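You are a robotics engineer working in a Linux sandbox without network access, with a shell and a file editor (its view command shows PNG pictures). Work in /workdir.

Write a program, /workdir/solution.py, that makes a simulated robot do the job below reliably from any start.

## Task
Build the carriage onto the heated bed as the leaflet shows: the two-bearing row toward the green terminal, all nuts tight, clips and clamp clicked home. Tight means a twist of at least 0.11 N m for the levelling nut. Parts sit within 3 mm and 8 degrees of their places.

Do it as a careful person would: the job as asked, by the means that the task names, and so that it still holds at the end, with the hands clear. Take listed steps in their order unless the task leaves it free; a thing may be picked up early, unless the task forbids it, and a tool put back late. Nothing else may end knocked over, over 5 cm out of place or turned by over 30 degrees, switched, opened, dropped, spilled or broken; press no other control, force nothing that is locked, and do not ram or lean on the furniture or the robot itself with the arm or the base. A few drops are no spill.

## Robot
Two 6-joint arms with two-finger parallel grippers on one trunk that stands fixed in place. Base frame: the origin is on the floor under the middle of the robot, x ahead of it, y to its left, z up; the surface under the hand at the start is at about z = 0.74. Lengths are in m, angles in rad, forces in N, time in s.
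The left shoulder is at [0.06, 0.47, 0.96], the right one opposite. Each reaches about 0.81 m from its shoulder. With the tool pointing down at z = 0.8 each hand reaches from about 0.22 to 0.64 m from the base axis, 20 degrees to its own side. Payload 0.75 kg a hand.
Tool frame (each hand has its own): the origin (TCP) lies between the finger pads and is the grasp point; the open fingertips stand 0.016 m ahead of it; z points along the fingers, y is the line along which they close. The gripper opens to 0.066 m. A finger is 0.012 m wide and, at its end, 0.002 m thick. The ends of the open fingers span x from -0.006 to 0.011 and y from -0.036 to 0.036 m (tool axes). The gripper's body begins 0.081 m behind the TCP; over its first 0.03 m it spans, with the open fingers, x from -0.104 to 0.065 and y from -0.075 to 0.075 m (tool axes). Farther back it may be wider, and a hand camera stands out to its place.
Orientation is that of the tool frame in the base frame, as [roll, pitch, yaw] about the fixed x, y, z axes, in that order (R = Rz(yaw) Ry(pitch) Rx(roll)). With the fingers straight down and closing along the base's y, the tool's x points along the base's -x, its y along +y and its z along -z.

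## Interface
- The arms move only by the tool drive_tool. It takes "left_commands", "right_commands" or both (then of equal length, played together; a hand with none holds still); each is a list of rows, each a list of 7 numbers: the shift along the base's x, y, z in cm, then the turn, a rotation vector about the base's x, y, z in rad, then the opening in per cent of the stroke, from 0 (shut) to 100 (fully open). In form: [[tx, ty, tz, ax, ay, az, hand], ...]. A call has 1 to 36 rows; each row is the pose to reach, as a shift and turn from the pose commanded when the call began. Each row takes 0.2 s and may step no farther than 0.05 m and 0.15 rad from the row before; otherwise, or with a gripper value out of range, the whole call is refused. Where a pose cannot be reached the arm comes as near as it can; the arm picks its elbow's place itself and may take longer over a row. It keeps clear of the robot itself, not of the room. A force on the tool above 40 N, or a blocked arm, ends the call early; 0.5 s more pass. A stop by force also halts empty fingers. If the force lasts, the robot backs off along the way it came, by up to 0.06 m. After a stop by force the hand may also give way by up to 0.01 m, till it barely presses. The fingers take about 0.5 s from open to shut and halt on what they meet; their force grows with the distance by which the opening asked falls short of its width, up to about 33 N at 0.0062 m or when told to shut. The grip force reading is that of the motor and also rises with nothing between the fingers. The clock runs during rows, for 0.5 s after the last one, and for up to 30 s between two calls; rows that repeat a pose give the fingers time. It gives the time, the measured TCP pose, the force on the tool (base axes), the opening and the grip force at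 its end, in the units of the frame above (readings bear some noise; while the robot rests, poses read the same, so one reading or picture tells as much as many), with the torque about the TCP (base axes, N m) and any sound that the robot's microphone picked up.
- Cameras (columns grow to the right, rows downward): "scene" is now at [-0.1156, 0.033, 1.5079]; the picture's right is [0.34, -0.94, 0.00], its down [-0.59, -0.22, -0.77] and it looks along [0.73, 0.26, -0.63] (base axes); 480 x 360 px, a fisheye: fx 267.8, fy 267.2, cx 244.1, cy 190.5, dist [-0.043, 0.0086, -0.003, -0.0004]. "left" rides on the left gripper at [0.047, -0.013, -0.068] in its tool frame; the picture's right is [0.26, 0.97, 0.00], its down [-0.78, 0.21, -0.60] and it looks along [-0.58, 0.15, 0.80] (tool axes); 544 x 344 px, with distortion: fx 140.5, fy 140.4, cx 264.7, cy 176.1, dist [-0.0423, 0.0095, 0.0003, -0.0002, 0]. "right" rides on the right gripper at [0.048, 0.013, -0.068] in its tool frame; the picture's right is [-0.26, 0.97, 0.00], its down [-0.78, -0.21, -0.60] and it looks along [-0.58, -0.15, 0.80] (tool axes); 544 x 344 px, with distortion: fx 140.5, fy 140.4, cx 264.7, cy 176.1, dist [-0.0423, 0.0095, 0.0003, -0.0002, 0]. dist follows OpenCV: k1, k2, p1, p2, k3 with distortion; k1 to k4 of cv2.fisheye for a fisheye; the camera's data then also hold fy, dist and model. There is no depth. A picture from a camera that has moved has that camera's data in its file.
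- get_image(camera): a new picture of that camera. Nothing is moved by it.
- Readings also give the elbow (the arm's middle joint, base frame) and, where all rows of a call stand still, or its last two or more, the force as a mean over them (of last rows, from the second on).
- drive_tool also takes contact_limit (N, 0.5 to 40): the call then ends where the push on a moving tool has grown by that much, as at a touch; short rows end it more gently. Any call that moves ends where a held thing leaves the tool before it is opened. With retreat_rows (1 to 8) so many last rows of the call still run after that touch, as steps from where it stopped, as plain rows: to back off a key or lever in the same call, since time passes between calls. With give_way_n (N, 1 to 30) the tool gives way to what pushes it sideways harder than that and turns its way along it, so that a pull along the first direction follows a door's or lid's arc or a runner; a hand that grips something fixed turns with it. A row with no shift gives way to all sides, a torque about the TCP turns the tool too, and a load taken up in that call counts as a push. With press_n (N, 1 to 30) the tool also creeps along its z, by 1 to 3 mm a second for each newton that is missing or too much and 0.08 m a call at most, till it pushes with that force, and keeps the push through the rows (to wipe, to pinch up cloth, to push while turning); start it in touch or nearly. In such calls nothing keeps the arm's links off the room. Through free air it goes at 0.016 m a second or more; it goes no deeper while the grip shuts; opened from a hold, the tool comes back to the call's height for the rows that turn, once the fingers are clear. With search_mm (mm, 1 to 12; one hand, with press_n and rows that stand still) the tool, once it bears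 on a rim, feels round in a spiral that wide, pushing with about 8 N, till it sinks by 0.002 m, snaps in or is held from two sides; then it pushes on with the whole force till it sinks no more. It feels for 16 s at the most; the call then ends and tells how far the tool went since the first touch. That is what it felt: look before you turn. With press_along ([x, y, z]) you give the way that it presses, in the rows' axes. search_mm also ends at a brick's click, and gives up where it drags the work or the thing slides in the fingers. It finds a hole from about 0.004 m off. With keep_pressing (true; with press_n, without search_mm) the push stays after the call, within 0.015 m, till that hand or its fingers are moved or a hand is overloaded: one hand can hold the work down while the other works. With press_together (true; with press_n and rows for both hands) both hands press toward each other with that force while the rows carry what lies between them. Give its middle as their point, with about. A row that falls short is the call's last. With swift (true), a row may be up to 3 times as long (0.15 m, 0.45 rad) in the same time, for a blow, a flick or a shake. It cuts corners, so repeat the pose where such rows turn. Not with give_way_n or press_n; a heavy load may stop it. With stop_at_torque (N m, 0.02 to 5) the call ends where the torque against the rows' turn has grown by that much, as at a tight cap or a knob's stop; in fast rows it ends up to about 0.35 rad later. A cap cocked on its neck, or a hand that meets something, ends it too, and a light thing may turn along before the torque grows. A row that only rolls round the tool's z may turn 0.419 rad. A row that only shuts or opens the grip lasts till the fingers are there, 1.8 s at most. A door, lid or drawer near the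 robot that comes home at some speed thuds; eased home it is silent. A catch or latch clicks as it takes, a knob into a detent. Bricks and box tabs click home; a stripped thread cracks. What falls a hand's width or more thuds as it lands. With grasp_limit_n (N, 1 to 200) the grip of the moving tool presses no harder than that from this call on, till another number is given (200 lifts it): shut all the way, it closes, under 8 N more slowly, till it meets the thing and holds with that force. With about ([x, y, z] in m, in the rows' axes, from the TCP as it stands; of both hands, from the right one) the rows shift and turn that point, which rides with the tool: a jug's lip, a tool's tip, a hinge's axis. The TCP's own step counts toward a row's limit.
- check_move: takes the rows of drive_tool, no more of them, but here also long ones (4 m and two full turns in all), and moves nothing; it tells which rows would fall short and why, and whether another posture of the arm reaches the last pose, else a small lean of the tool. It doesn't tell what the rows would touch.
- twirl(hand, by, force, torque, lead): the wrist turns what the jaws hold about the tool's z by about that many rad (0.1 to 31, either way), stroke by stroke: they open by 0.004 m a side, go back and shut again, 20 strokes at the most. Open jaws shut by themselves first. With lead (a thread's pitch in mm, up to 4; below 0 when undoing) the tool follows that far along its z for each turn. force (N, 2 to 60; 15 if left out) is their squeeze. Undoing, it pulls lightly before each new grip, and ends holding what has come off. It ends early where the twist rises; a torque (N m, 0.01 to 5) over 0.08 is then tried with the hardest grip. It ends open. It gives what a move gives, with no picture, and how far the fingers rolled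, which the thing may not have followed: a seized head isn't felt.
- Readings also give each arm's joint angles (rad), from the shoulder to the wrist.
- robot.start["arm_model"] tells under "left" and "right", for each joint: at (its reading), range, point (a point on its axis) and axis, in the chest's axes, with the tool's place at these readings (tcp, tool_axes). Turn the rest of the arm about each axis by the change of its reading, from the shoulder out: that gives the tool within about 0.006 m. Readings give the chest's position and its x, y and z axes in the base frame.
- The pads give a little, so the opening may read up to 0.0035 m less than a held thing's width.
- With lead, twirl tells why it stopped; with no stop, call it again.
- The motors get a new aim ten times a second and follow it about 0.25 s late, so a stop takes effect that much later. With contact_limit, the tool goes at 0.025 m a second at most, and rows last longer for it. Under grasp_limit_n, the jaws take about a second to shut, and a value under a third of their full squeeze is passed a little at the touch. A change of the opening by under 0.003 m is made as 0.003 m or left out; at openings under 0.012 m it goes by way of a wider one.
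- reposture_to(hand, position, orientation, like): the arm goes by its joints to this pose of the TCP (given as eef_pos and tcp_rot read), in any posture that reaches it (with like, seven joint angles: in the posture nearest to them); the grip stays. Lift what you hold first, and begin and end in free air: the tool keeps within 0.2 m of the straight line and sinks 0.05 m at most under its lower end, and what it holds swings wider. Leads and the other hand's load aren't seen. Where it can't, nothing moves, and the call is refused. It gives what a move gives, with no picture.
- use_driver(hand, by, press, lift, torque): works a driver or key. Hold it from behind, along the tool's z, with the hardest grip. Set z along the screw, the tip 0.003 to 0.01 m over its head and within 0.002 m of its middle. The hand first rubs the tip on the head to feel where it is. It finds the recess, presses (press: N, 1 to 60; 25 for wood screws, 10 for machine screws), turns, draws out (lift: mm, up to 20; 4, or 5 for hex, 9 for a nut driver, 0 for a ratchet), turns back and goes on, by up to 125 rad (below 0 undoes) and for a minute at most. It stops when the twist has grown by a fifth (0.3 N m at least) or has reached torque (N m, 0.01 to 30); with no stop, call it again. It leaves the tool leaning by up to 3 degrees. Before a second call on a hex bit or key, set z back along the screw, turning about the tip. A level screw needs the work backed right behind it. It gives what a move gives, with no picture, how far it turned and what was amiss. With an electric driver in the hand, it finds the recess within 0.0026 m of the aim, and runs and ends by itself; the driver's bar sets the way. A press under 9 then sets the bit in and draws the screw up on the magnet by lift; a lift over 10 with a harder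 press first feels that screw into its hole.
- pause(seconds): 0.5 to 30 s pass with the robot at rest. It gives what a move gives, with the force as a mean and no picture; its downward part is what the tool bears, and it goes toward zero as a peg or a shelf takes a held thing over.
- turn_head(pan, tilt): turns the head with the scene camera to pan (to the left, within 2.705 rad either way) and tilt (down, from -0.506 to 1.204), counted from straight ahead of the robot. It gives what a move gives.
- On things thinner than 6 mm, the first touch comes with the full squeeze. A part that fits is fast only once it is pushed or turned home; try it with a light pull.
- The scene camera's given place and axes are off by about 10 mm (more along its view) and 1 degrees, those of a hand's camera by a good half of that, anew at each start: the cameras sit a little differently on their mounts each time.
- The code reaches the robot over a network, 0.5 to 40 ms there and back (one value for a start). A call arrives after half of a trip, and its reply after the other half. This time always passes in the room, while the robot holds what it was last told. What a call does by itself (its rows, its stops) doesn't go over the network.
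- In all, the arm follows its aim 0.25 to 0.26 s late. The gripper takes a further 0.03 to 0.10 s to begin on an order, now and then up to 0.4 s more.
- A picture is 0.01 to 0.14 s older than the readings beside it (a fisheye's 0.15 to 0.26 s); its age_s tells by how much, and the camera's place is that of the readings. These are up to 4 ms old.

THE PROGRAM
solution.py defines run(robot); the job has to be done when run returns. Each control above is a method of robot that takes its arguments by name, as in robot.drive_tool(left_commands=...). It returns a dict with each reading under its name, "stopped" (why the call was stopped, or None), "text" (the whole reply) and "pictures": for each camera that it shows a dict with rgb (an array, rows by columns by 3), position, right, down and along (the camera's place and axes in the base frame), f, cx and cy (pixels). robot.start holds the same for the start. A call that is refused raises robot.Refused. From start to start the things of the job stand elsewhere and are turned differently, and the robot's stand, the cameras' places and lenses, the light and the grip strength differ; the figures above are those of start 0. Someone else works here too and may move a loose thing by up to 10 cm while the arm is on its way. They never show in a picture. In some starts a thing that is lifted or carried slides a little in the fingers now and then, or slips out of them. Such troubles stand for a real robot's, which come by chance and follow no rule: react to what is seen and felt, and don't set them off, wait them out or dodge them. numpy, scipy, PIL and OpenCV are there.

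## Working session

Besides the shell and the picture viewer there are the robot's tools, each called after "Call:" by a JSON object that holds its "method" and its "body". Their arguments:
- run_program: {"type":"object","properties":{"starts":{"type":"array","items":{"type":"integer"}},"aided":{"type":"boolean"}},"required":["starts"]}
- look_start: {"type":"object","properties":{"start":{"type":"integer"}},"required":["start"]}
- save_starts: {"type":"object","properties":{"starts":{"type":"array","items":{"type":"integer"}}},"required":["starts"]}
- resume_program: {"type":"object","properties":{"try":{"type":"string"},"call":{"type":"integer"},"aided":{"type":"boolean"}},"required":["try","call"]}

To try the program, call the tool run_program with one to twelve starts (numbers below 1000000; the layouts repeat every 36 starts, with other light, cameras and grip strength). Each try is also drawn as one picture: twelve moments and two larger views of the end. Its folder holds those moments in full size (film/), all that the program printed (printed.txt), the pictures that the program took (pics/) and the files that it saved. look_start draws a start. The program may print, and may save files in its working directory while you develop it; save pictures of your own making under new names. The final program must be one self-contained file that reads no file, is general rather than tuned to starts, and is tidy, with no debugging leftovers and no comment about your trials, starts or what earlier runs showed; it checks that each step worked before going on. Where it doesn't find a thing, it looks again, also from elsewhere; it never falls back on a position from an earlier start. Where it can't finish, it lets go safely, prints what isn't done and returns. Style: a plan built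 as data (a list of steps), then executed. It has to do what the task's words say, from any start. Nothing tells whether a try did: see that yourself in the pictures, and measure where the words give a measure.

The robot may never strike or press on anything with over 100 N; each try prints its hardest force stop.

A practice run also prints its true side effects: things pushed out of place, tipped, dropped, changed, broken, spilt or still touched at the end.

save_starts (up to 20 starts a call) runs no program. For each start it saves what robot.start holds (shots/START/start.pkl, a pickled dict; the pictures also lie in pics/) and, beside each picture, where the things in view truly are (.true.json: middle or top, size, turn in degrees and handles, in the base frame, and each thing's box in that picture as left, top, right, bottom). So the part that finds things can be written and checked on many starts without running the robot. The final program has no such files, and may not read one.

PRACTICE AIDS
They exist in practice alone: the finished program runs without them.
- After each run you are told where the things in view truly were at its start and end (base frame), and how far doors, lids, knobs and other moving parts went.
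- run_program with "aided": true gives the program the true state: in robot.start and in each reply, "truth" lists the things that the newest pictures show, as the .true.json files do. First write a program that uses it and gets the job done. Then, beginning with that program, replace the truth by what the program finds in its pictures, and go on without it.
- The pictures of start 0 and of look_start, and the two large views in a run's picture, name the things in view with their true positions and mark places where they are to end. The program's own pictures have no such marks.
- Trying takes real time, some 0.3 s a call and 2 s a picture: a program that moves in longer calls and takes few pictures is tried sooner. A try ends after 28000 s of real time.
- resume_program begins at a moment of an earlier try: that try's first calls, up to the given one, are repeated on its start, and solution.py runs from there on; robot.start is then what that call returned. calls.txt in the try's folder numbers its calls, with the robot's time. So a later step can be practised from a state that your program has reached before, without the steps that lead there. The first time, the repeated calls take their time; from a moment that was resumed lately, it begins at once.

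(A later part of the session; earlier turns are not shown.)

Call:
{"method": "run_program", "body": {"starts": [133,134,144,145,146,147,148,149,150,151,152,153], "aided": true}}

```text
start 133: the program ran to its end; ended at 1385 s after 802 calls; force stops 0; side effects: none; picture: runs/054_start133/film.png
truly, at the start (base frame, m): heated bed middle [0.521, -0.008, 0.76], turned -119.0 degrees; carriage plate middle [0.551, 0.224, 0.762], turned -88.0 degrees; silicone spacer middle [0.377, 0.277, 0.749], turned -64.0 degrees; silicone spacer middle [0.363, 0.2, 0.749], turned -112.0 degrees; silicone spacer middle [0.327, 0.138, 0.749], turned 69.0 degrees; silicone spacer middle [0.425, 0.212, 0.749], turned 51.0 degrees; linear bearing middle [0.326, -0.199, 0.752], turned 179.0 degrees; linear bearing middle [0.366, -0.2, 0.752], turned 179.0 degrees; linear bearing middle [0.406, -0.201, 0.752], turned 179.0 degrees; levelling nut middle [0.404, -0.274, 0.748], turned -158.0 degrees; levelling nut middle [0.482, -0.217, 0.748], turned 171.0 degrees; levelling nut middle [0.707, -0.224, 0.748], turned -20.0 degrees; levelling nut middle [0.642, -0.202, 0.748], turned -159.0 degrees; bearing clip middle [0.369, -0.005, 0.747], turned 8.0 degrees; bearing clip middle [0.33, -0.129, 0.747], turned -49.0 degrees; bearing clip middle [0.368, 0.123, 0.747], turned -5.0 degrees
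truly, at the end (base frame, m): heated bed middle [0.387, 0.006, 0.76], turned -92.0 degrees; carriage plate middle [0.387, 0.005, 0.77], turned -92.0 degrees; silicone spacer middle [0.315, -0.062, 0.753], turned 45.0 degrees; silicone spacer middle [0.319, 0.077, 0.753], turned -113.0 degrees; linear bearing middle [0.357, 0.006, 0.777], turned -2.0 degrees; linear bearing middle [0.418, 0.033, 0.777], turned -2.0 degrees; linear bearing middle [0.417, -0.025, 0.777], turned -2.0 degrees; levelling nut middle [0.32, 0.078, 0.774], turned -4.0 degrees; levelling nut middle [0.455, -0.066, 0.774], turned -55.0 degrees; levelling nut middle [0.459, 0.074, 0.774], turned -50.0 degrees; levelling nut middle [0.315, -0.062, 0.774], turned 40.0 degrees; bearing clip middle [0.416, -0.025, 0.778], turned -92.0 degrees; bearing clip middle [0.418, 0.033, 0.778], turned -92.0 degrees; bearing clip middle [0.357, 0.006, 0.778], turned 88.0 degrees; belt clamp middle [0.387, 0.005, 0.775], turned 88.0 degrees; green terminal block middle [0.355, -0.385, 0.75], turned -82.0 degrees
The carriage is built.

start 134: the program ran to its end; ended at 2228 s after 1295 calls; force stops 0; side effects: hb bearing0 on the floor; picture: runs/054_start134/film.png
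truly, at the start (base frame, m): heated bed middle [0.49, -0.035, 0.76], turned -90.0 degrees; carriage plate middle [0.547, 0.185, 0.762], turned -88.0 degrees; silicone spacer middle [0.274, -0.031, 0.749], turned -54.0 degrees; silicone spacer middle [0.337, 0.235, 0.749], turned 33.0 degrees; silicone spacer middle [0.634, 0.049, 0.749], turned -78.0 degrees; silicone spacer middle [0.303, -0.122, 0.749], turned 46.0 degrees; linear bearing middle [0.384, -0.198, 0.752], turned 158.0 degrees; linear bearing middle [0.422, -0.213, 0.752], turned 158.0 degrees; linear bearing middle [0.459, -0.228, 0.752], turned 158.0 degrees; levelling nut middle [0.325, -0.011, 0.748], turned 73.0 degrees; levelling nut middle [0.599, -0.208, 0.748], turned -46.0 degrees; levelling nut middle [0.497, -0.291, 0.748], turned 14.0 degrees; levelling nut middle [0.302, -0.27, 0.748], turned 27.0 degrees; bearing clip middle [0.317, 0.056, 0.747], turned -62.0 degrees; bearing clip middle [0.431, 0.14, 0.747], turned -171.0 degrees; bearing clip middle [0.356, -0.104, 0.747], turned -90.0 degrees
truly, at the end (base frame, m): heated bed middle [0.392, 0.007, 0.76], turned -87.0 degrees; carriage plate middle [0.392, 0.007, 0.77], turned -88.0 degrees; silicone spacer middle [0.325, -0.066, 0.753], turned -77.0 degrees; silicone spacer middle [0.459, 0.08, 0.753], turned -100.0 degrees; silicone spacer middle [0.32, 0.074, 0.753], turned 128.0 degrees; silicone spacer middle [0.465, -0.06, 0.753], turned -109.0 degrees; linear bearing middle [0.362, 0.006, 0.777], turned 2.0 degrees; linear bearing middle [0.423, -0.02, 0.777], turned 3.0 degrees; levelling nut middle [0.459, 0.08, 0.774], turned -124.0 degrees; levelling nut middle [0.325, -0.066, 0.774], turned 164.0 degrees; levelling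 nut middle [0.319, 0.074, 0.774], turned -151.0 degrees; levelling nut middle [0.465, -0.06, 0.774], turned 128.0 degrees; bearing clip middle [0.403, 0.22, 0.747], turned -90.0 degrees; bearing clip middle [0.431, 0.14, 0.747], turned -171.0 degrees; bearing clip middle [0.304, -0.19, 0.747], turned -179.0 degrees; belt clamp middle [0.265, 0.151, 0.746], turned -161.0 degrees
lay in bearing 2: a bearing does not sit on its seat
lay in bearing 3: the fingers did not get down beside a bearing
lay in bearing 3: the grip on a bearing failed
lay in bearing 3: no bearing is in sight
lay in bearing 3: the grip on a bearing failed
lay in bearing 3: the grip on a bearing failed
lay in bearing 3: the grip on a bearing failed
Not done: lay in bearing 3; click home clip 1; click home clip 2; click home clip 3; click home the belt clamp; check the carriage

start 144: the program ran to its end; ended at 1541 s after 914 calls; force stops 0; side effects: none; picture: runs/054_start144/film.png
truly, at the start (base frame, m): heated bed middle [0.537, -0.011, 0.76], turned -91.0 degrees; carriage plate middle [0.498, 0.256, 0.762], turned -101.0 degrees; silicone spacer middle [0.322, 0.106, 0.749], turned -26.0 degrees; silicone spacer middle [0.396, 0.081, 0.749], turned -180.0 degrees; silicone spacer middle [0.394, -0.044, 0.749], turned 157.0 degrees; silicone spacer middle [0.362, 0.29, 0.749], turned 53.0 degrees; linear bearing middle [0.404, -0.196, 0.752], turned -158.0 degrees; linear bearing middle [0.441, -0.181, 0.752], turned -158.0 degrees; linear bearing middle [0.478, -0.165, 0.752], turned -158.0 degrees; levelling nut middle [0.31, -0.091, 0.748], turned -40.0 degrees; levelling nut middle [0.318, -0.247, 0.748], turned 1.0 degrees; levelling nut middle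 [0.595, -0.193, 0.748], turned 178.0 degrees; levelling nut middle [0.654, -0.222, 0.748], turned -15.0 degrees; bearing clip middle [0.359, 0.166, 0.747], turned 5.0 degrees; bearing clip middle [0.495, -0.269, 0.747], turned -59.0 degrees; bearing clip middle [0.555, -0.25, 0.747], turned -18.0 degrees
truly, at the end (base frame, m): heated bed middle [0.369, -0.007, 0.76], turned -92.0 degrees; carriage plate middle [0.37, -0.006, 0.77], turned -92.0 degrees; silicone spacer middle [0.437, -0.079, 0.753], turned -164.0 degrees; silicone spacer middle [0.442, 0.061, 0.753], turned 67.0 degrees; silicone spacer middle [0.297, -0.074, 0.753], turned -71.0 degrees; silicone spacer middle [0.302, 0.066, 0.753], turned 27.0 degrees; linear bearing middle [0.399, -0.036, 0.777], turned -2.0 degrees; linear bearing middle [0.401, 0.022, 0.777], turned -2.0 degrees; linear bearing middle [0.34, -0.005, 0.777], turned -2.0 degrees; levelling nut middle [0.302, 0.065, 0.774], turned 138.0 degrees; levelling nut middle [0.297, -0.075, 0.774], turned -32.0 degrees; levelling nut middle [0.437, -0.079, 0.774], turned 147.0 degrees; levelling nut middle [0.442, 0.061, 0.774], turned -37.0 degrees; bearing clip middle [0.399, -0.036, 0.778], turned 89.0 degrees; bearing clip middle [0.34, -0.005, 0.778], turned -92.0 degrees; bearing clip middle [0.401, 0.022, 0.778], turned -92.0 degrees
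click home the belt clamp: a clamp is no longer where it was
The carriage is built.

start 145: the program ran to its end; ended at 1858 s after 1093 calls; force stops 0; side effects: none; picture: runs/054_start145/film.png
truly, at the start (base frame, m): heated bed middle [0.567, 0.11, 0.76], turned -89.0 degrees; carriage plate middle [0.586, 0.328, 0.762], turned -75.0 degrees; silicone spacer middle [0.389, 0.061, 0.749], turned 77.0 degrees; silicone spacer middle [0.416, 0.197, 0.749], turned -77.0 degrees; silicone spacer middle [0.388, 0.247, 0.749], turned -68.0 degrees; silicone spacer middle [0.377, 0.401, 0.749], turned 97.0 degrees; linear bearing middle [0.333, -0.086, 0.752], turned -176.0 degrees; linear bearing middle [0.373, -0.083, 0.752], turned -176.0 degrees; linear bearing middle [0.413, -0.08, 0.752], turned -176.0 degrees; levelling nut middle [0.474, -0.093, 0.748], turned 44.0 degrees; levelling nut middle [0.434, 0.131, 0.748], turned -63.0 degrees; levelling nut middle [0.619, -0.182, 0.748], turned 122.0 degrees; levelling nut middle [0.545, -0.124, 0.748], turned -117.0 degrees; bearing clip middle [0.308, 0.296, 0.747], turned 166.0 degrees; bearing clip middle [0.651, -0.119, 0.747], turned -5.0 degrees; bearing clip middle [0.424, -0.022, 0.747], turned -44.0 degrees
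truly, at the end (base frame, m): heated bed middle [0.37, 0.129, 0.76], turned -91.0 degrees; carriage plate middle [0.37, 0.13, 0.77], turned -91.0 degrees; silicone spacer middle [0.441, 0.198, 0.753], turned 118.0 degrees; silicone spacer middle [0.298, 0.06, 0.753], turned 143.0 degrees; silicone spacer middle [0.438, 0.058, 0.753], turned 166.0 degrees; linear bearing middle [0.4, 0.159, 0.777], turned 178.0 degrees; linear bearing middle [0.34, 0.131, 0.777], turned 179.0 degrees; linear bearing middle [0.399, 0.1, 0.777], turned 179.0 degrees; levelling nut middle [0.299, 0.06, 0.774], turned 82.0 degrees; levelling nut middle [0.441, 0.198, 0.774], turned -94.0 degrees; levelling nut middle [0.301, 0.2, 0.774], turned -176.0 degrees; levelling nut middle [0.439, 0.058, 0.774], turned -155.0 degrees; bearing clip middle [0.399, 0.1, 0.778], turned 89.0 degrees; bearing clip middle [0.34, 0.13, 0.778], turned -90.0 degrees; bearing clip middle [0.4, 0.158, 0.778], turned -91.0 degrees; belt clamp middle [0.37, 0.13, 0.775], turned 89.0 degrees
lay in bearing 2: stopped in row 3 (left hand): the held thing left the tool; the commanded pose is now the measured one
lay in bearing 3: stopped in row 6 (right hand): the held thing left the tool; the commanded pose is now the measured one
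lay in bearing 3: stopped in row 3 (left hand): the held thing left the tool; the commanded pose is now the measured one
The carriage is built.

start 146: the program ran to its end; ended at 1526 s after 886 calls; force stops 0; side effects: none; picture: runs/054_start146/film.png
truly, at the start (base frame, m): heated bed middle [0.534, 0.03, 0.76], turned -83.0 degrees; carriage plate middle [0.557, 0.255, 0.762], turned -79.0 degrees; silicone spacer middle [0.322, 0.227, 0.749], turned 41.0 degrees; silicone spacer middle [0.386, 0.289, 0.749], turned 116.0 degrees; silicone spacer middle [0.392, 0.18, 0.749], turned 13.0 degrees; silicone spacer middle [0.31, 0.189, 0.749], turned 175.0 degrees; linear bearing middle [0.422, -0.203, 0.752], turned 156.0 degrees; linear bearing middle [0.459, -0.219, 0.752], turned 156.0 degrees; linear bearing middle [0.495, -0.236, 0.752], turned 156.0 degrees; levelling nut middle [0.502, -0.132, 0.748], turned 163.0 degrees; levelling nut middle [0.336, -0.244, 0.748], turned -58.0 degrees; levelling nut middle [0.358, 0.008, 0.748], turned 138.0 degrees; levelling nut middle [0.637, -0.198, 0.748], turned 56.0 degrees; bearing clip middle [0.288, -0.178, 0.747], turned -151.0 degrees; bearing clip middle [0.621, -0.113, 0.747], turned -33.0 degrees; bearing clip middle [0.655, -0.336, 0.747], turned 75.0 degrees
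truly, at the end (base frame, m): heated bed middle [0.375, -0.008, 0.76], turned -87.0 degrees; carriage plate middle [0.375, -0.008, 0.77], turned -88.0 degrees; silicone spacer middle [0.302, 0.058, 0.753], turned -2.0 degrees; silicone spacer middle [0.308, -0.081, 0.753], turned -129.0 degrees; linear bearing middle [0.407, -0.036, 0.777], turned -178.0 degrees; linear bearing middle [0.404, 0.022, 0.777], turned 2.0 degrees; linear bearing middle [0.345, -0.009, 0.777], turned 2.0 degrees; levelling nut middle [0.448, -0.075, 0.774], turned 96.0 degrees; levelling nut middle [0.302, 0.058, 0.774], turned 117.0 degrees; levelling nut middle [0.442, 0.065, 0.774], turned -51.0 degrees; levelling nut middle [0.308, -0.082, 0.774], turned -92.0 degrees; bearing clip middle [0.345, -0.009, 0.778], turned -87.0 degrees; bearing clip middle [0.407, -0.036, 0.778], turned 92.0 degrees; bearing clip middle [0.404, 0.022, 0.778], turned -88.0 degrees; belt clamp middle [0.375, -0.008, 0.775], turned 92.0 degrees; green terminal block middle [0.355, -0.385, 0.75], turned -82.0 degrees
lay in bearing 1: stopped in row 4 (right hand): the held thing left the tool; the commanded pose is now the measured one
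The carriage is built.

start 147: the program ran to its end; ended at 1519 s after 937 calls; force stops 0; side effects: none; picture: runs/054_start147/film.png
truly, at the start (base frame, m): heated bed middle [0.54, 0.015, 0.76], turned -90.0 degrees; carriage plate middle [0.553, 0.258, 0.762], turned -109.0 degrees; silicone spacer middle [0.386, 0.098, 0.749], turned 114.0 degrees; silicone spacer middle [0.415, -0.029, 0.749], turned -165.0 degrees; silicone spacer middle [0.316, -0.008, 0.749], turned 151.0 degrees; silicone spacer middle [0.599, -0.127, 0.749], turned 70.0 degrees; linear bearing middle [0.355, -0.168, 0.752], turned 178.0 degrees; linear bearing middle [0.395, -0.169, 0.752], turned 178.0 degrees; linear bearing middle [0.435, -0.17, 0.752], turned 178.0 degrees; levelling nut middle [0.621, -0.288, 0.748], turned -79.0 degrees; levelling nut middle [0.645, -0.179, 0.748], turned 95.0 degrees; levelling nut middle [0.338, -0.229, 0.748], turned -174.0 degrees; levelling nut middle [0.492, -0.115, 0.748], turned -19.0 degrees; bearing clip middle [0.408, 0.197, 0.747], turned -84.0 degrees; bearing clip middle [0.419, -0.082, 0.747], turned -168.0 degrees; bearing clip middle [0.529, -0.182, 0.747], turned 99.0 degrees
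truly, at the end (base frame, m): heated bed middle [0.385, 0.005, 0.76], turned -90.0 degrees; carriage plate middle [0.384, 0.005, 0.77], turned -90.0 degrees; silicone spacer middle [0.315, -0.065, 0.753], turned -110.0 degrees; silicone spacer middle [0.454, 0.075, 0.753], turned 179.0 degrees; silicone spacer middle [0.314, 0.074, 0.753], turned 154.0 degrees; linear bearing middle [0.414, -0.023, 0.777], turned 0.0 degrees; linear bearing middle [0.354, 0.006, 0.777], turned 0.0 degrees; linear bearing middle [0.414, 0.035, 0.777], turned 0.0 degrees; levelling nut middle [0.454, 0.075, 0.774], turned 37.0 degrees; levelling nut middle [0.315, -0.066, 0.774], turned -151.0 degrees; levelling nut middle [0.455, -0.065, 0.774], turned -72.0 degrees; levelling nut middle [0.314, 0.074, 0.774], turned -177.0 degrees; bearing clip middle [0.354, 0.005, 0.778], turned 90.0 degrees; bearing clip middle [0.414, 0.034, 0.778], turned -90.0 degrees; bearing clip middle [0.414, -0.024, 0.778], turned -90.0 degrees; belt clamp middle [0.384, 0.005, 0.775], turned 90.0 degrees
lay in bearing 3: stopped in row 4 (right hand): the held thing left the tool; the commanded pose is now the measured one
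The carriage is built.

start 148: the program ran to its end; ended at 1447 s after 878 calls; force stops 0; side effects: none; picture: runs/054_start148/film.png
truly, at the start (base frame, m): heated bed middle [0.54, 0.065, 0.76], turned -90.0 degrees; carriage plate middle [0.543, 0.295, 0.762], turned -90.0 degrees; silicone spacer middle [0.395, 0.361, 0.749], turned 141.0 degrees; silicone spacer middle [0.457, 0.184, 0.749], turned -7.0 degrees; silicone spacer middle [0.369, -0.006, 0.749], turned -137.0 degrees; silicone spacer middle [0.422, 0.157, 0.749], turned 166.0 degrees; linear bearing middle [0.342, -0.133, 0.752], turned -146.0 degrees; linear bearing middle [0.375, -0.111, 0.752], turned -146.0 degrees; linear bearing middle [0.408, -0.088, 0.752], turned -146.0 degrees; levelling nut middle [0.341, 0.127, 0.748], turned 5.0 degrees; levelling nut middle [0.615, -0.244, 0.748], turned -165.0 degrees; levelling nut middle [0.349, -0.216, 0.748], turned 95.0 degrees; levelling nut middle [0.525, -0.16, 0.748], turned -97.0 degrees; bearing clip middle [0.315, 0.247, 0.747], turned 36.0 degrees; bearing clip middle [0.379, 0.243, 0.747], turned -41.0 degrees; bearing clip middle [0.357, 0.055, 0.747], turned -132.0 degrees
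truly, at the end (base frame, m): heated bed middle [0.376, 0.125, 0.76], turned -90.0 degrees; carriage plate middle [0.376, 0.124, 0.77], turned -90.0 degrees; silicone spacer middle [0.445, 0.196, 0.753], turned 120.0 degrees; silicone spacer middle [0.305, 0.195, 0.753], turned -30.0 degrees; silicone spacer middle [0.306, 0.055, 0.753], turned 48.0 degrees; silicone spacer middle [0.445, 0.056, 0.753], turned -61.0 degrees; linear bearing middle [0.406, 0.154, 0.777], turned 180.0 degrees; linear bearing middle [0.346, 0.125, 0.777], turned -180.0 degrees; linear bearing middle [0.406, 0.095, 0.777], turned -179.0 degrees; levelling nut middle [0.446, 0.195, 0.774], turned -65.0 degrees; levelling nut middle [0.306, 0.195, 0.774], turned -72.0 degrees; levelling nut middle [0.446, 0.055, 0.774], turned -140.0 degrees; levelling nut middle [0.306, 0.055, 0.774], turned -55.0 degrees; bearing clip middle [0.406, 0.153, 0.778], turned -90.0 degrees; bearing clip middle [0.406, 0.095, 0.778], turned -90.0 degrees; bearing clip middle [0.346, 0.124, 0.778], turned -90.0 degrees
The carriage is built.

start 149: the program ran to its end; ended at 1527 s after 883 calls; force stops 0; side effects: none; picture: runs/054_start149/film.png
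truly, at the start (base frame, m): heated bed middle [0.554, 0.02, 0.76], turned -92.0 degrees; carriage plate middle [0.498, 0.239, 0.762], turned -104.0 degrees; silicone spacer middle [0.368, 0.187, 0.749], turned 53.0 degrees; silicone spacer middle [0.363, 0.087, 0.749], turned 58.0 degrees; silicone spacer middle [0.356, -0.126, 0.749], turned 14.0 degrees; silicone spacer middle [0.374, -0.071, 0.749], turned -33.0 degrees; linear bearing middle [0.307, -0.21, 0.752], turned -170.0 degrees; linear bearing middle [0.346, -0.203, 0.752], turned -170.0 degrees; linear bearing middle [0.386, -0.196, 0.752], turned -170.0 degrees; levelling nut middle [0.5, -0.27, 0.748], turned 42.0 degrees; levelling nut middle [0.591, -0.172, 0.748], turned -112.0 degrees; levelling nut middle [0.571, -0.273, 0.748], turned 132.0 degrees; levelling nut middle [0.666, -0.238, 0.748], turned 175.0 degrees; bearing clip middle [0.422, 0.064, 0.747], turned -149.0 degrees; bearing clip middle [0.32, 0.032, 0.747], turned 170.0 degrees; bearing clip middle [0.312, 0.11, 0.747], turned 123.0 degrees
truly, at the end (base frame, m): heated bed middle [0.383, 0.0, 0.76], turned -93.0 degrees; carriage plate middle [0.383, 0.0, 0.77], turned -93.0 degrees; silicone spacer middle [0.316, 0.074, 0.753], turned 83.0 degrees; silicone spacer middle [0.448, -0.074, 0.753], turned -96.0 degrees; silicone spacer middle [0.309, -0.066, 0.753], turned -36.0 degrees; linear bearing middle [0.411, -0.031, 0.777], turned -3.0 degrees; linear bearing middle [0.352, 0.001, 0.777], turned -3.0 degrees; linear bearing middle [0.415, 0.027, 0.777], turned -3.0 degrees; levelling nut middle [0.309, -0.067, 0.774], turned -14.0 degrees; levelling nut middle [0.316, 0.073, 0.774], turned -42.0 degrees; levelling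 nut middle [0.449, -0.074, 0.774], turned -99.0 degrees; levelling nut middle [0.456, 0.066, 0.774], turned 143.0 degrees; bearing clip middle [0.411, -0.031, 0.778], turned 87.0 degrees; bearing clip middle [0.414, 0.027, 0.778], turned -93.0 degrees; bearing clip middle [0.353, 0.001, 0.778], turned 87.0 degrees; belt clamp middle [0.383, 0.0, 0.775], turned 87.0 degrees
The carriage is built.

start 150: the program ran to its end; ended at 1460 s after 890 calls; force stops 0; side effects: none; picture: runs/054_start150/film.png
truly, at the start (base frame, m): heated bed middle [0.558, -0.16, 0.76], turned -101.0 degrees; carriage plate middle [0.566, 0.092, 0.762], turned -100.0 degrees; silicone spacer middle [0.364, 0.054, 0.749], turned 129.0 degrees; silicone spacer middle [0.407, 0.067, 0.749], turned 125.0 degrees; silicone spacer middle [0.416, -0.184, 0.749], turned -28.0 degrees; silicone spacer middle [0.334, -0.076, 0.749], turned 93.0 degrees; linear bearing middle [0.397, -0.319, 0.752], turned -178.0 degrees; linear bearing middle [0.437, -0.318, 0.752], turned -178.0 degrees; linear bearing middle [0.477, -0.316, 0.752], turned -178.0 degrees; levelling nut middle [0.369, 0.001, 0.748], turned -49.0 degrees; levelling nut middle [0.552, -0.324, 0.748], turned -169.0 degrees; levelling nut middle [0.701, -0.38, 0.748], turned 37.0 degrees; levelling nut middle [0.566, -0.39, 0.748], turned 113.0 degrees; bearing clip middle [0.324, 0.118, 0.747], turned 70.0 degrees; bearing clip middle [0.409, -0.137, 0.747], turned 73.0 degrees; bearing clip middle [0.372, -0.233, 0.747], turned -30.0 degrees
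truly, at the end (base frame, m): heated bed middle [0.375, -0.131, 0.76], turned -101.0 degrees; carriage plate middle [0.376, -0.131, 0.77], turned -101.0 degrees; silicone spacer middle [0.292, -0.187, 0.753], turned -107.0 degrees; silicone spacer middle [0.457, -0.076, 0.753], turned -5.0 degrees; silicone spacer middle [0.32, -0.048, 0.753], turned -147.0 degrees; linear bearing middle [0.347, -0.124, 0.777], turned 169.0 degrees; linear bearing middle [0.412, -0.108, 0.777], turned 169.0 degrees; levelling nut middle [0.457, -0.077, 0.774], turned 27.0 degrees; levelling nut middle [0.43, -0.214, 0.774], turned 155.0 degrees; levelling nut middle [0.292, -0.186, 0.774], turned -135.0 degrees; levelling nut middle [0.32, -0.049, 0.774], turned 97.0 degrees; bearing clip middle [0.347, -0.125, 0.778], turned 79.0 degrees; bearing clip middle [0.411, -0.108, 0.778], turned 78.0 degrees; belt clamp middle [0.376, -0.131, 0.775], turned -101.0 degrees; orange terminal block middle [0.355, -0.475, 0.75], turned -97.0 degrees; green stepper driver middle [0.42, -0.475, 0.746], turned -99.0 degrees
put on the plate: the fingers did not get down beside a plate
The carriage is built.

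start 151: the program ran to its end; ended at 1405 s after 838 calls; force stops 0; side effects: none; picture: runs/054_start151/film.png
truly, at the start (base frame, m): heated bed middle [0.495, 0.035, 0.76], turned -94.0 degrees; carriage plate middle [0.561, 0.243, 0.762], turned -98.0 degrees; silicone spacer middle [0.388, 0.313, 0.749], turned -128.0 degrees; silicone spacer middle [0.319, 0.137, 0.749], turned 21.0 degrees; silicone spacer middle [0.301, 0.31, 0.749], turned 38.0 degrees; silicone spacer middle [0.341, 0.081, 0.749], turned -81.0 degrees; linear bearing middle [0.386, -0.221, 0.752], turned 174.0 degrees; linear bearing middle [0.426, -0.225, 0.752], turned 174.0 degrees; linear bearing middle [0.466, -0.229, 0.752], turned 174.0 degrees; levelling nut middle [0.34, 0.013, 0.748], turned -51.0 degrees; levelling nut middle [0.725, -0.262, 0.748], turned -75.0 degrees; levelling nut middle [0.623, -0.155, 0.748], turned -1.0 degrees; levelling nut middle [0.53, -0.192, 0.748], turned -147.0 degrees; bearing clip middle [0.406, 0.269, 0.747], turned -79.0 degrees; bearing clip middle [0.378, -0.104, 0.747], turned -34.0 degrees; bearing clip middle [0.323, -0.066, 0.747], turned -104.0 degrees
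truly, at the end (base frame, m): heated bed middle [0.392, 0.0, 0.76], turned -90.0 degrees; carriage plate middle [0.393, -0.001, 0.77], turned -89.0 degrees; silicone spacer middle [0.323, -0.07, 0.753], turned -14.0 degrees; silicone spacer middle [0.322, 0.069, 0.753], turned -40.0 degrees; linear bearing middle [0.423, 0.029, 0.777], turned 1.0 degrees; linear bearing middle [0.362, -0.001, 0.777], turned 0.0 degrees; linear bearing middle [0.423, -0.03, 0.777], turned 0.0 degrees; levelling nut middle [0.322, 0.069, 0.774], turned 150.0 degrees; levelling nut middle [0.462, 0.07, 0.774], turned -57.0 degrees; levelling nut middle [0.323, -0.071, 0.774], turned 175.0 degrees; levelling nut middle [0.463, -0.07, 0.774], turned 99.0 degrees; bearing clip middle [0.423, -0.029, 0.778], turned 91.0 degrees; bearing clip middle [0.422, 0.029, 0.778], turned -89.0 degrees; bearing clip middle [0.363, -0.001, 0.778], turned -90.0 degrees; belt clamp middle [0.393, -0.001, 0.775], turned 90.0 degrees; green terminal block middle [0.355, -0.385, 0.75], turned -82.0 degrees
lay in bearing 3: stopped in row 4 (right hand): the held thing left the tool; the commanded pose is now the measured one
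The carriage is built.

start 152: the program ran to its end; ended at 2649 s after 1522 calls; force stops 0; side effects: none; picture: runs/054_start152/film.png
truly, at the start (base frame, m): heated bed middle [0.532, -0.033, 0.76], turned -91.0 degrees; carriage plate middle [0.502, 0.178, 0.762], turned -99.0 degrees; silicone spacer middle [0.326, 0.093, 0.749], turned 106.0 degrees; silicone spacer middle [0.398, 0.032, 0.749], turned -126.0 degrees; silicone spacer middle [0.303, 0.022, 0.749], turned 169.0 degrees; silicone spacer middle [0.355, 0.253, 0.749], turned -98.0 degrees; linear bearing middle [0.268, -0.228, 0.752], turned -157.0 degrees; linear bearing middle [0.305, -0.212, 0.752], turned -157.0 degrees; linear bearing middle [0.342, -0.197, 0.752], turned -157.0 degrees; levelling nut middle [0.429, -0.227, 0.748], turned -28.0 degrees; levelling nut middle [0.37, -0.295, 0.748], turned -1.0 degrees; levelling nut middle [0.569, -0.271, 0.748], turned -110.0 degrees; levelling nut middle [0.586, -0.183, 0.748], turned 10.0 degrees; bearing clip middle [0.342, 0.155, 0.747], turned -57.0 degrees; bearing clip middle [0.391, -0.107, 0.747], turned 62.0 degrees; bearing clip middle [0.262, -0.103, 0.747], turned 165.0 degrees
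truly, at the end (base frame, m): heated bed middle [0.373, -0.024, 0.76], turned -85.0 degrees; carriage plate middle [0.396, -0.005, 0.764], turned -78.0 degrees; silicone spacer middle [0.257, 0.017, 0.747], turned 143.0 degrees; silicone spacer middle [0.309, -0.101, 0.753], turned 98.0 degrees; linear bearing middle [0.268, -0.228, 0.752], turned -157.0 degrees; linear bearing middle [0.305, -0.212, 0.752], turned -157.0 degrees; linear bearing middle [0.342, -0.197, 0.752], turned -157.0 degrees; levelling nut middle [0.429, -0.227, 0.748], turned -28.0 degrees; levelling nut middle [0.37, -0.295, 0.748], turned -1.0 degrees; levelling nut middle [0.569, -0.271, 0.748], turned -110.0 degrees; levelling nut middle [0.586, -0.183, 0.748], turned 10.0 degrees; bearing clip middle [0.342, 0.155, 0.747], turned -57.0 degrees; belt clamp middle [0.313, 0.229, 0.746], turned -153.0 degrees; orange terminal block middle [0.305, -0.375, 0.75], turned -97.0 degrees; green terminal block middle [0.305, -0.435, 0.75], turned -82.0 degrees; green stepper driver middle [0.37, -0.375, 0.746], turned -99.0 degrees
draw the bed within reach: a spacer is no longer where it was
put on the plate: stopped in row 14 (left hand): the held thing left the tool; the commanded pose is now the measured one
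clear the bed of stray parts: a spacer is no longer where it was
put on spacer 3: a spacer did not go onto its seat
put on the plate: a plate did not go onto its seat
put on spacer 3: no way was found to move a spacer
put on spacer 3: no way was found to move a spacer
put on spacer 3: no way was found to move a spacer
put on spacer 3: no way was found to move a spacer
put on spacer 3: no way was found to move a spacer
Not done: put on the plate; put on nut 1; put on nut 2; put on nut 3; put on nut 4; tighten nut 1; tighten nut 3; tighten nut 2; tighten nut 4; lay in bearing 1; lay in bearing 2; lay in bearing 3; click home clip 1; click home clip 2; click home clip 3; click home the belt clamp; check the carriage

start 153: the program ran to its end; ended at 1460 s after 871 calls; force stops 0; side effects: none; picture: runs/054_start153/film.png
truly, at the start (base frame, m): heated bed middle [0.471, 0.069, 0.76], turned -93.0 degrees; carriage plate middle [0.532, 0.283, 0.762], turned -90.0 degrees; silicone spacer middle [0.388, 0.245, 0.749], turned -179.0 degrees; silicone spacer middle [0.357, 0.287, 0.749], turned 59.0 degrees; silicone spacer middle [0.41, 0.321, 0.749], turned -38.0 degrees; silicone spacer middle [0.341, 0.137, 0.749], turned -93.0 degrees; linear bearing middle [0.382, -0.087, 0.752], turned 167.0 degrees; linear bearing middle [0.421, -0.096, 0.752], turned 167.0 degrees; linear bearing middle [0.46, -0.104, 0.752], turned 167.0 degrees; levelling nut middle [0.675, -0.219, 0.748], turned -110.0 degrees; levelling nut middle [0.39, -0.181, 0.748], turned 167.0 degrees; levelling nut middle [0.529, -0.115, 0.748], turned 6.0 degrees; levelling nut middle [0.663, -0.138, 0.748], turned -178.0 degrees; bearing clip middle [0.601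, -0.038, 0.747], turned -86.0 degrees; bearing clip middle [0.299, 0.117, 0.747], turned 116.0 degrees; bearing clip middle [0.325, -0.217, 0.747], turned -122.0 degrees
truly, at the end (base frame, m): heated bed middle [0.355, 0.06, 0.76], turned -102.0 degrees; carriage plate middle [0.355, 0.06, 0.77], turned -102.0 degrees; silicone spacer middle [0.409, -0.023, 0.753], turned 10.0 degrees; silicone spacer middle [0.439, 0.113, 0.753], turned 26.0 degrees; silicone spacer middle [0.302, 0.144, 0.753], turned -73.0 degrees; silicone spacer middle [0.272, 0.007, 0.753], turned -52.0 degrees; linear bearing middle [0.39, 0.083, 0.777], turned 168.0 degrees; linear bearing middle [0.325, 0.066, 0.777], turned -12.0 degrees; linear bearing middle [0.378, 0.025, 0.777], turned -12.0 degrees; levelling nut middle [0.439, 0.113, 0.774], turned -110.0 degrees; levelling nut middle [0.272, 0.007, 0.774], turned 145.0 degrees; levelling nut middle [0.409, -0.023, 0.774], turned -45.0 degrees; levelling nut middle [0.302, 0.144, 0.774], turned -128.0 degrees; bearing clip middle [0.325, 0.066, 0.778], turned 78.0 degrees; bearing clip middle [0.378, 0.025, 0.778], turned 79.0 degrees; bearing clip middle [0.39, 0.082, 0.778], turned -102.0 degrees
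draw the bed within reach: a spacer is no longer where it was
The carriage is built.
```

```bash
cd /workdir && grep -n "TROUBLE" runs/054_start134/say.txt | head; grep -n "== \|lay in bearing 2" runs/054_start134/say.txt | head -40; cat dev/lg
```

```text
304:TROUBLE [635] lay in bearing 2: a bearing does not sit on its seat
341:TROUBLE [766] lay in bearing 3: the fingers did not get down beside a bearing
365:TROUBLE [856] lay in bearing 3: the grip on a bearing failed
386:TROUBLE [963] lay in bearing 3: no bearing is in sight
410:TROUBLE [1067] lay in bearing 3: the grip on a bearing failed
435:TROUBLE [1175] lay in bearing 3: the grip on a bearing failed
460:TROUBLE [1287] lay in bearing 3: the grip on a bearing failed
1:== 0 look over the table call 0 t 0 real 0
17:== 1 draw the bed within reach call 89 t 152 real 225
40:== 2 clear the bed of stray parts call 150 t 262 real 400
41:== 3 put on spacer 1 call 150 t 262 real 400
55:== 4 put on spacer 2 call 176 t 300 real 462
66:== 5 put on spacer 3 call 194 t 325 real 502
77:== 6 put on spacer 4 call 217 t 360 real 566
91:== 7 put on the plate call 241 t 400 real 634
103:== 8 put on nut 1 call 262 t 434 real 695
112:== 9 put on nut 2 call 280 t 462 real 736
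121:== 10 put on nut 3 call 299 t 492 real 781
133:== 11 put on nut 4 call 323 t 530 real 835
143:== 12 tighten nut 1 call 345 t 569 real 889
171:== 13 tighten nut 3 call 401 t 651 real 1080
202:== 14 tighten nut 2 call 457 t 737 real 1265
231:== 15 tighten nut 4 call 514 t 826 real 1449
263:== 16 lay in bearing 1 call 572 t 910 real 1631
271:== 17 lay in bearing 2 call 591 t 945 real 1682
304:TROUBLE [635] lay in bearing 2: a bearing does not sit on its seat
336:== 18 lay in bearing 3 call 760 t 1260 real 2187
#!/bin/bash
# lg run lo hi : log lines with call numbers in range
awk -v lo=$2 -v hi=$3 '{ if (match($0,/\[[0-9]+\]/)) n=substr($0,RSTART+1,RLENGTH-2)+0; if (n>=lo && n<=hi) print }' /workdir/runs/$1/say.txt | grep -v "^stock\|^board" | sed 's/  */ /g; s/\[ /[/g; s/ \]/]/g; s/; the commanded pose.*//' | cut -c1-${4:-150}
```

```bash
cd /workdir && sed -n 258,330p src/f_job.py
```

```text
            pose, share = board.fit(shots, last, leeway(0.004, 0, 0, 0.03))
            shown = board.shown(shots, last)
            if share > 0.45 and shown.min() >= 8 and shown.sum() >= 22:
                break
        if roll:
            arm.follow([start])
        say(f"  [{self.robot.n}] base", board.name, roll, board.shown(shots, last), round(share, 2), mm(pose.p - last.p), np.degrees(wrap(pose.yaw - last.yaw)).round(2), self.robot.off(board, pose.p))  #D
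        if share < 0.3:
            raise Trouble(f"the {board.name} is no longer where it was")
        bench.shift_base(board, pose)

    # ------------------------------------------------------------ taking and setting down

    def take(self, part, move):
        self.grasp(part, move)
        move.arm.move(move.arm.pose.raised(0.02), above(move.arm.pose), step=0.015)

    def grasp(self, part, move):
        if move.arm is None:
            raise Trouble(f"no way was found to take a {part.kind.name}")
        arm, kind, hold = self.use(move.arm), part.kind, move.pick.inv() @ part.pose
        say(f"[{self.robot.n}] take", kind.name, arm.side, mm(part.pose.p), round(move.cost, 2), "leans", lean_of(move.pick), lean_of(move.place))  #D
        arm.opening, arm.trying = move.grasp.opening, [move.pick]
        arm.travel(move.pick.raised(0.06))
        arm.rehearse(move.pick.raised(0.045))
        shot = self.look(arm)
        if kind is PLATE:
            pose, fit = PLATE.fit([shot], part.pose, leeway(0.004, 0, 0, 0.03))
        else:
            alike = [other.body for other in self.bench.loose()
                     if other is not part and other.kind in (NUT, SPACER, CLIP)]
            pose, fit = kind.fit([shot.without(alike)], part.pose, sliding(kind, part.pose))
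        say(f"  [{self.robot.n}] hover", round(fit, 2), mm(pose.p - part.pose.p), self.robot.off(kind, pose.p))  #D
        if fit < (0.3 if kind is PLATE else 0.5 if kind is BEARING else 0.8):
            self.bench.vacated.append(part.pose.p)
            raise Trouble(f"a {kind.name} is no longer where it was")
        if kind is BEARING and norm(self.bench.rack.p - part.pose.p) < 0.05:
            rack, fit = RACK.fit([shot], self.bench.rack, leeway(0.003, 0, 0, 0.03))
            pose = rack @ self.bench.rack.inv() @ part.pose if fit > 0.4 else part.pose
            say("    rack", round(fit, 2), mm(pose.p - part.pose.p), self.robot.off(kind, pose.p))  #D
        part.pose, goal, self.bench.handled = pose, pose @ hold.inv(), True
        if not arm.come_down(goal, 0.024, 0.002):
            raise Trouble(f"the fingers did not get down beside a {kind.name}")
        if kind is PLATE:
            arm.lower(goal.raised(-0.005))
            show(arm, goal, "touch")  #D
        if abs(arm.grip(0, FITTINGS[kind].force) - move.grasp.width) > 0.004:
            show(arm, goal, "bad grip")  #D
            self.bench.vacated.append(part.pose.p)
            raise Trouble(f"the grip on a {kind.name} failed")
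        x, _, z = arm.pose.inv() @ pose.p
        arm.load, arm.hold, arm.trying = part, Pose((x, hold.p[1], z), hold.R), []

    def let_go(self, arm):
        arm.grip(min(STROKE, arm.width + NARROW))
        arm.load, arm.trying = None, []
        arm.follow(arm.route(arm.pose, arm.pose.raised(0.012), 0.006)
                   + arm.route(arm.pose.raised(0.012), arm.pose.raised(0.045), 0.02), rest=1)

    def set_down(self, arm, pose):
        part, goal = arm.load, pose @ arm.hold.inv()
        arm.trying = [goal]
        arm.travel(goal.raised(0.03))
        arm.rehearse(goal.raised(0.012))
        arm.dip(goal, 0.008)
        show(arm, goal, "set down")  #D
        part.pose, part.moves = pose.shifted((arm.pose.p - goal.p) * [1, 1, 0]), part.moves + 1
        self.let_go(arm)

    def shift(self, part, move):
        """Take a part and set it down elsewhere."""
        before = part.pose
        self.take(part, move)
```

```bash
cd /workdir && cat src/d_arm.py
```

```text
# ---------------------------------------------------------------- moving an arm

STROKE = 0.066
TRAVEL = TABLE + 0.095                                       # the tool's height on its way over the table
PLAY = np.array([3.5, 12.0, 8.0, 2.0, 3.0, 5.5]) * 1e-3      # half of each joint's dead band
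STIFFNESS = np.array([43, 125, 110, 78, 37, 10.4])
ROLL = np.eye(6)[5]
TIP = np.array([0.003, 0, 0.016])
FINGER = np.array([[16, -3, 9, 2], [0, -11, 11, 8], [-20, -18, 15, 16.5], [-48, -26, 26, 25], [-76, -28, 28, 30]])
BODY = np.concatenate([cloud(prism(rectangle(*block[:4]), *block[4:]), 12) for block in (
    (-28, 28, -75, 75, -110, -76), (20, 62, -25, 25, -110, -70),
    (-120, -20, -46, 46, -140, -94), (-40, 40, -40, 40, -240, -110))])
BULGES = np.array([*product((-0.12,), (-0.046, 0.046), (-0.14, -0.094)), (0, 0, -0.08), (0, 0, -HAND)])
AHEAD = np.array([0.157] * 4 + [0.248, 0.225])               # the least x that the robot's own body leaves to each


def finger(opening, sign):
    """Points on a finger in the tool's frame; FINGER holds z, least x, greatest x and thickness in mm."""
    z = np.arange(16, -77, -4.0)
    x0, x1, thick = (np.interp(-z, -FINGER[:, 0], FINGER[:, i]) for i in (1, 2, 3))
    return np.concatenate([np.c_[x0 + a * (x1 - x0), sign * (500 * opening + b * thick), z]
                           for a in (0, 0.25, 0.5, 0.75, 1) for b in (0, 1)]) / 1000


def fingers(*openings):
    return np.concatenate([finger(opening, sign) for opening in openings for sign in (-1, 1)])


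class Trouble(Exception):
    """A step did not work out."""


def jacobian(side, q):
    here = forward(side, q).p
    return np.array([forward(side, q + 1e-6 * e).p - here for e in np.eye(6)]).T / 1e-6


def sag(q):
    """How far its own weight pulls each joint off its aim."""
    fore = rot_y(q[1] + q[2])
    wrist = fore @ rot_z(q[3])
    hand = wrist @ rot_y(q[4]) @ rot_z(q[5])
    along, across = np.cross(UP, hand[:, 2]), np.cross(UP, hand[:, 0])
    return 1e-3 * np.array([0, 27.1 * np.sin(q[1] + 0.196) + 4.0 * fore[0, 2], 9.4 * fore[0, 2] + 1.5 * along[1],
                            (6.4 * along + 2.1 * across) @ fore[:, 2], (4.4 * along + 1.5 * across) @ wrist[:, 1],
                            -16.5 * across @ hand[:, 2]])


def margin_of(q):
    """How far the joints stay from their limits and the wrist from lying straight; negative if out of reach."""
    if q is None:
        return -1.0
    return min((np.minimum(q - JOINT_LOW, JOINT_HIGH - q) * [1, 2.5, 1, 1, 1, 1]).min(), q[4] - 0.25)


def drive(robot, aims, **options):
    """Send joint aims, a list for each arm, as the rows of one call."""
    reply = robot.drive_tool(**{arm.side + "_commands": arm.rows(aims[arm]) for arm in aims}, **options)
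    for arm in aims:
        arm.take(reply)
        arm.aim = aims[arm][-1].copy()
        if "is now the measured one" in reply["text"]:
            arm.aim, arm.play, arm.adrift = arm.joints.copy(), np.clip(sag(arm.joints), -PLAY, PLAY), True
    if "out of reach" in reply["text"]: say("   !! short", robot.n, [l[:170] for l in reply["text"].splitlines() if "out of reach" in l], [mm(a.pose.p) for a in aims])  #D
    if reply["stopped"] or reply.get("heard"): say("   !", robot.n, reply["stopped"], reply.get("heard"), "is now the measured one" in reply["text"])  #D
    if reply["stopped"]:
        raise Trouble(reply["stopped"])


class Arm:
    """One arm, steered in true poses through its calibration and the sag and play of its joints."""

    def __init__(self, robot, side):
        self.robot, self.side, self.sign = robot, side, np.sign(SHOULDER[side][1])
        self.rig = Calibration(side, robot.start["pictures"][side], read_pose(robot.start, side))
        self.opening, self.play, self.bias = STROKE, np.zeros(6), np.zeros(6)
        self.load, self.hold, self.sounds, self.adrift = None, None, "", True
        self.trying, self.failed = [], []
        self.take(robot.start)
        self.aim = inverse(side, Pose(forward(side, self.joints - sag(self.joints)).p, DOWN))

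    def take(self, reply):
        self.posture = list(reply[self.side + "_joint angles"])
        q = inverse(self.side, read_pose(reply, self.side))
        if q is None:
            mirror = -self.sign
            q = np.array(self.posture)[[0, 1, 3, 4, 5, 6]] * [mirror, 1, 1, mirror, 1, mirror]
        self.joints, self.width = q, reply[self.side + "_width"]
        self.force = np.array(reply[self.side + "_ft_force"])
        self.twist = -np.dot(reply[self.side + "_ft_torque"], self.pose.R[:, 2])
        self.sounds += str(reply.get("heard") or "")

    @property
    def pose(self):
        return self.rig.tool(self.joints)

    @property
    def clicked(self):
        """Whether a part was heard to click home, and not to pop out after that."""
        return max(map(self.sounds.rfind, ("snap", "click"))) > self.sounds.rfind("pop")

    def outward(self, point):
        d = point - SHOULDER[self.side]
        return np.arctan2(d[1], d[0])

    def slack(self, pose):
        return margin_of(self.rig.joints_for(pose))

    def strain(self, pose):
        """How awkward it is to come down from the travel height to this pose."""
        q = self.rig.joints_for(pose)
        slack = margin_of(q) if margin_of(q) < 0.06 else min(margin_of(q), self.slack(above(pose)))
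        room = ((pose @ BULGES)[:, 0] - AHEAD).min()
        if slack < 0.06 or room < 0:
            return np.inf
        failures = sum(norm(pose.p - bad.p) < 0.015 and np.abs(pose.R - bad.R).max() < 0.3 for bad in self.failed)
        return 4 * max(0, 0.4 - slack) ** 2 + 0.08 * q[3] ** 2 + 25 * max(0, 0.015 - room) + 0.6 * failures

    def joints_for(self, pose):
        q = self.rig.joints_for(pose)
        if q is None:
            raise Trouble("a pose is out of reach")
        return q

    def rows(self, aims):
        start, poses = forward(self.side, self.aim), [forward(self.side, q) for q in aims]
        return [[*(100 * (pose.p - start.p)), *vector_of(pose.R @ start.R.T).round(7),
                 100 * min(1.0, self.opening / STROKE)] for pose in poses]

    def drive(self, aims, **options):
        drive(self.robot, {self: aims}, **options)

    def anchor(self):
        """Rows count from the pose last commanded, which a stop leaves unknown: command one outright."""
        pose = forward(self.side, self.aim)
        angles = Rotation.from_matrix(pose.R).as_euler("xyz")
        self.take(self.robot.reposture_to(hand=self.side, position=pose.p.tolist(), orientation=angles.tolist(),
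                                          like=self.posture))
        self.adrift = False

    def route(self, start, goal, step):
        """Joint values along a straight line with an even turn and lean; failing that, by the joints, kept aloft."""
        first, last = self.rig.joints_for(start), self.joints_for(goal)
        first = self.joints if first is None else first
        a, b = (Rotation.from_matrix(pose.R @ DOWN).as_euler("ZYX") for pose in (start, goal))
        short = wrap(b[0] - a[0])
        for turn in (short, short - np.sign(short) * 2 * np.pi):
            change = np.r_[turn, (b - a)[1:]]
            count = int(max(1, np.ceil(norm(goal.p - start.p) / step), np.ceil(norm(change) / 0.11)))
            path = [self.rig.joints_for(Pose(start.p + s * (goal.p - start.p),
                                             Rotation.from_euler("ZYX", a + s * change).as_matrix() @ DOWN))
                    for s in np.arange(1, count + 1) / count]
            needed = min(0.02, margin_of(first), margin_of(last)) - 0.001
            if all(margin_of(q) > needed for q in path) and np.abs(np.diff([first] + path, axis=0)).max() < 0.7:
                return path
        shape = np.r_[BODY, fingers(self.opening), self.hold @ self.load.kind.points if self.load else BODY]
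        floor = min((pose @ shape)[:, 2].min() for pose in (start, goal))
        path = list(np.linspace(first, last, int(np.abs(last - first).sum() / 0.11) + 2)[1:])
        for i, pose in enumerate(map(self.rig.tool, path[:-1])):
            lifted = self.rig.joints_for(pose.raised(max(0, floor - (pose @ shape)[:, 2].min())))
            path[i] = lifted if margin_of(lifted) > 0 and np.abs(lifted - path[i]).max() < 0.7 else path[i]
        say("   joint route", self.side, first, last)  #D
        return path

    def aims(self, path):
        """The aims that lead along joint values, taking up each joint's play where it turns back."""
        here, aims = self.aim + sag(self.aim) - self.play, [self.aim]
        for q in path:
            self.play, here = np.clip(self.play + 6 * (q - here), -PLAY, PLAY), q
            aim = q - sag(q) + self.play
            a, b = forward(self.side, aims[-1]), forward(self.side, aim)
            rows = int(max(norm(b.p - a.p) / 0.04, norm(vector_of(b.R @ a.R.T)) / 0.135)) + 1
            aims += list(np.linspace(aims[-1], aim, rows + 1)[1:])
        return aims[1:]

    def follow(self, path, rest=0):
        aims = self.aims(path)
        aims += aims[-1:] * rest
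        for i in range(0, len(aims), 36):
            self.drive(aims[i:i + 36])

    def move(self, *goals, step=0.03, rest=0):
        """Through free air along straight lines."""
        path, start = [], self.pose
        for goal in goals:
            if norm(goal.p - start.p) + norm(vector_of(goal.R @ start.R.T)) > 1e-4:
                path, start = path + self.route(start, goal, step), goal
        self.follow(path or [self.joints], rest)

    def travel(self, goal, **options):
        """Up to the travel height, across, and down."""
        here = above(self.pose)
        self.move(here if self.slack(here) > -0.05 else here.shifted(-0.02 * heading(self.outward(here.p))),
                  above(goal), goal, **options)

    def dip(self, goal, run_up=0.008):
        """Come down on the goal, each joint from the same side every time."""
        heights = np.r_[run_up + 0.006, np.linspace(run_up, 0, int(np.ceil(run_up / 0.006)) + 1)]
        path = [self.joints_for(goal.raised(h)) + self.bias for h in heights]
        path[0] = path[0] - [0.008, 0, 0.01 * np.sign(path[-1][2] - path[-2][2]), 0.006, 0, 0.01]
        here, over = self.pose, self.rig.tool(path[0])
        rise = [self.joints_for(here.raised(over.p[2] - here.p[2]))] if here.p[2] < over.p[2] - 0.003 else []
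        self.follow(rise + self.route(self.rig.tool(rise[0]) if rise else here, over, 0.03) + path)

    def rehearse(self, goal, times=1):
        """Dip in free air to learn the bias that the next dips have to make up for."""
        self.bias = np.zeros(6)
        for i in range(times):
            self.dip(goal)
            self.bias = self.bias + np.clip(self.joints_for(goal) - self.joints, -0.04, 0.04) / (i + 1)

    def come_down(self, goal, run_up, within):
        """Dip, and dip again until the tool is that near the goal; gives False if something is in the way."""
        unloaded, self.trying = self.force[2], [goal]
        for again in range(3):
            self.dip(goal, 0.008 if again else run_up)
            show(self, goal, "down")  #D
            miss = self.pose.p - goal.p
            if norm(miss) < within or miss[2] > 0.009 or miss[2] > 0.004 and self.force[2] > unloaded + 5:
                break
            self.bias = self.bias + 0.7 * np.clip(self.joints_for(goal) - self.joints, -0.03, 0.03)
        return miss[2] < 0.004 and norm(miss) < 0.007

    def lower(self, goal):
        """Go on from a dip in a straight line."""
        here = self.rig.tool(self.aim + sag(self.aim) - self.play - self.bias)
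        self.follow([q + self.bias for q in self.route(here, goal, 0.005)])

    def press(self, force):
        """Lean down on what is touched by about that much more."""
        harder = jacobian(self.side, self.joints).T @ (-0.6 * force * UP) / STIFFNESS
        self.drive([self.aim + harder / 2, self.aim + harder])

    def relax(self, play=0.0):
        """Aim at where the arm is, so that it no longer presses."""
        if self.adrift:
            return
        self.play = play * self.play
        aim = self.joints - sag(self.joints) + self.play
        self.drive(list(np.linspace(self.aim, aim, int(np.abs(aim - self.aim).sum() / 0.08) + 2)[1:]))

    def roll(self, angle, **options):
        """Turn the last joint alone, to that angle."""
        by = angle - self.aim[5]
        self.drive(list(np.linspace(self.aim, self.aim + by * ROLL, int(abs(by) / 0.41) + 2)[1:]), **options)

    def grip(self, opening, force=200):
        self.opening = opening
        self.drive([self.aim], grasp_limit_n=force)
        return self.width

    def look(self, mat=None):
        picture = self.robot.get_image(camera=self.side)["pictures"][self.side]
        shot = Shot(picture, self.rig.camera(self.joints), self.joints)
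        for sign in (-1, 1):
            shot.hide(self.pose @ finger(self.width, sign))
        if mat:
            shot.balance(mat)
        return shot


def above(pose):
    return pose.raised(max(0, TRAVEL - pose.p[2]))
```

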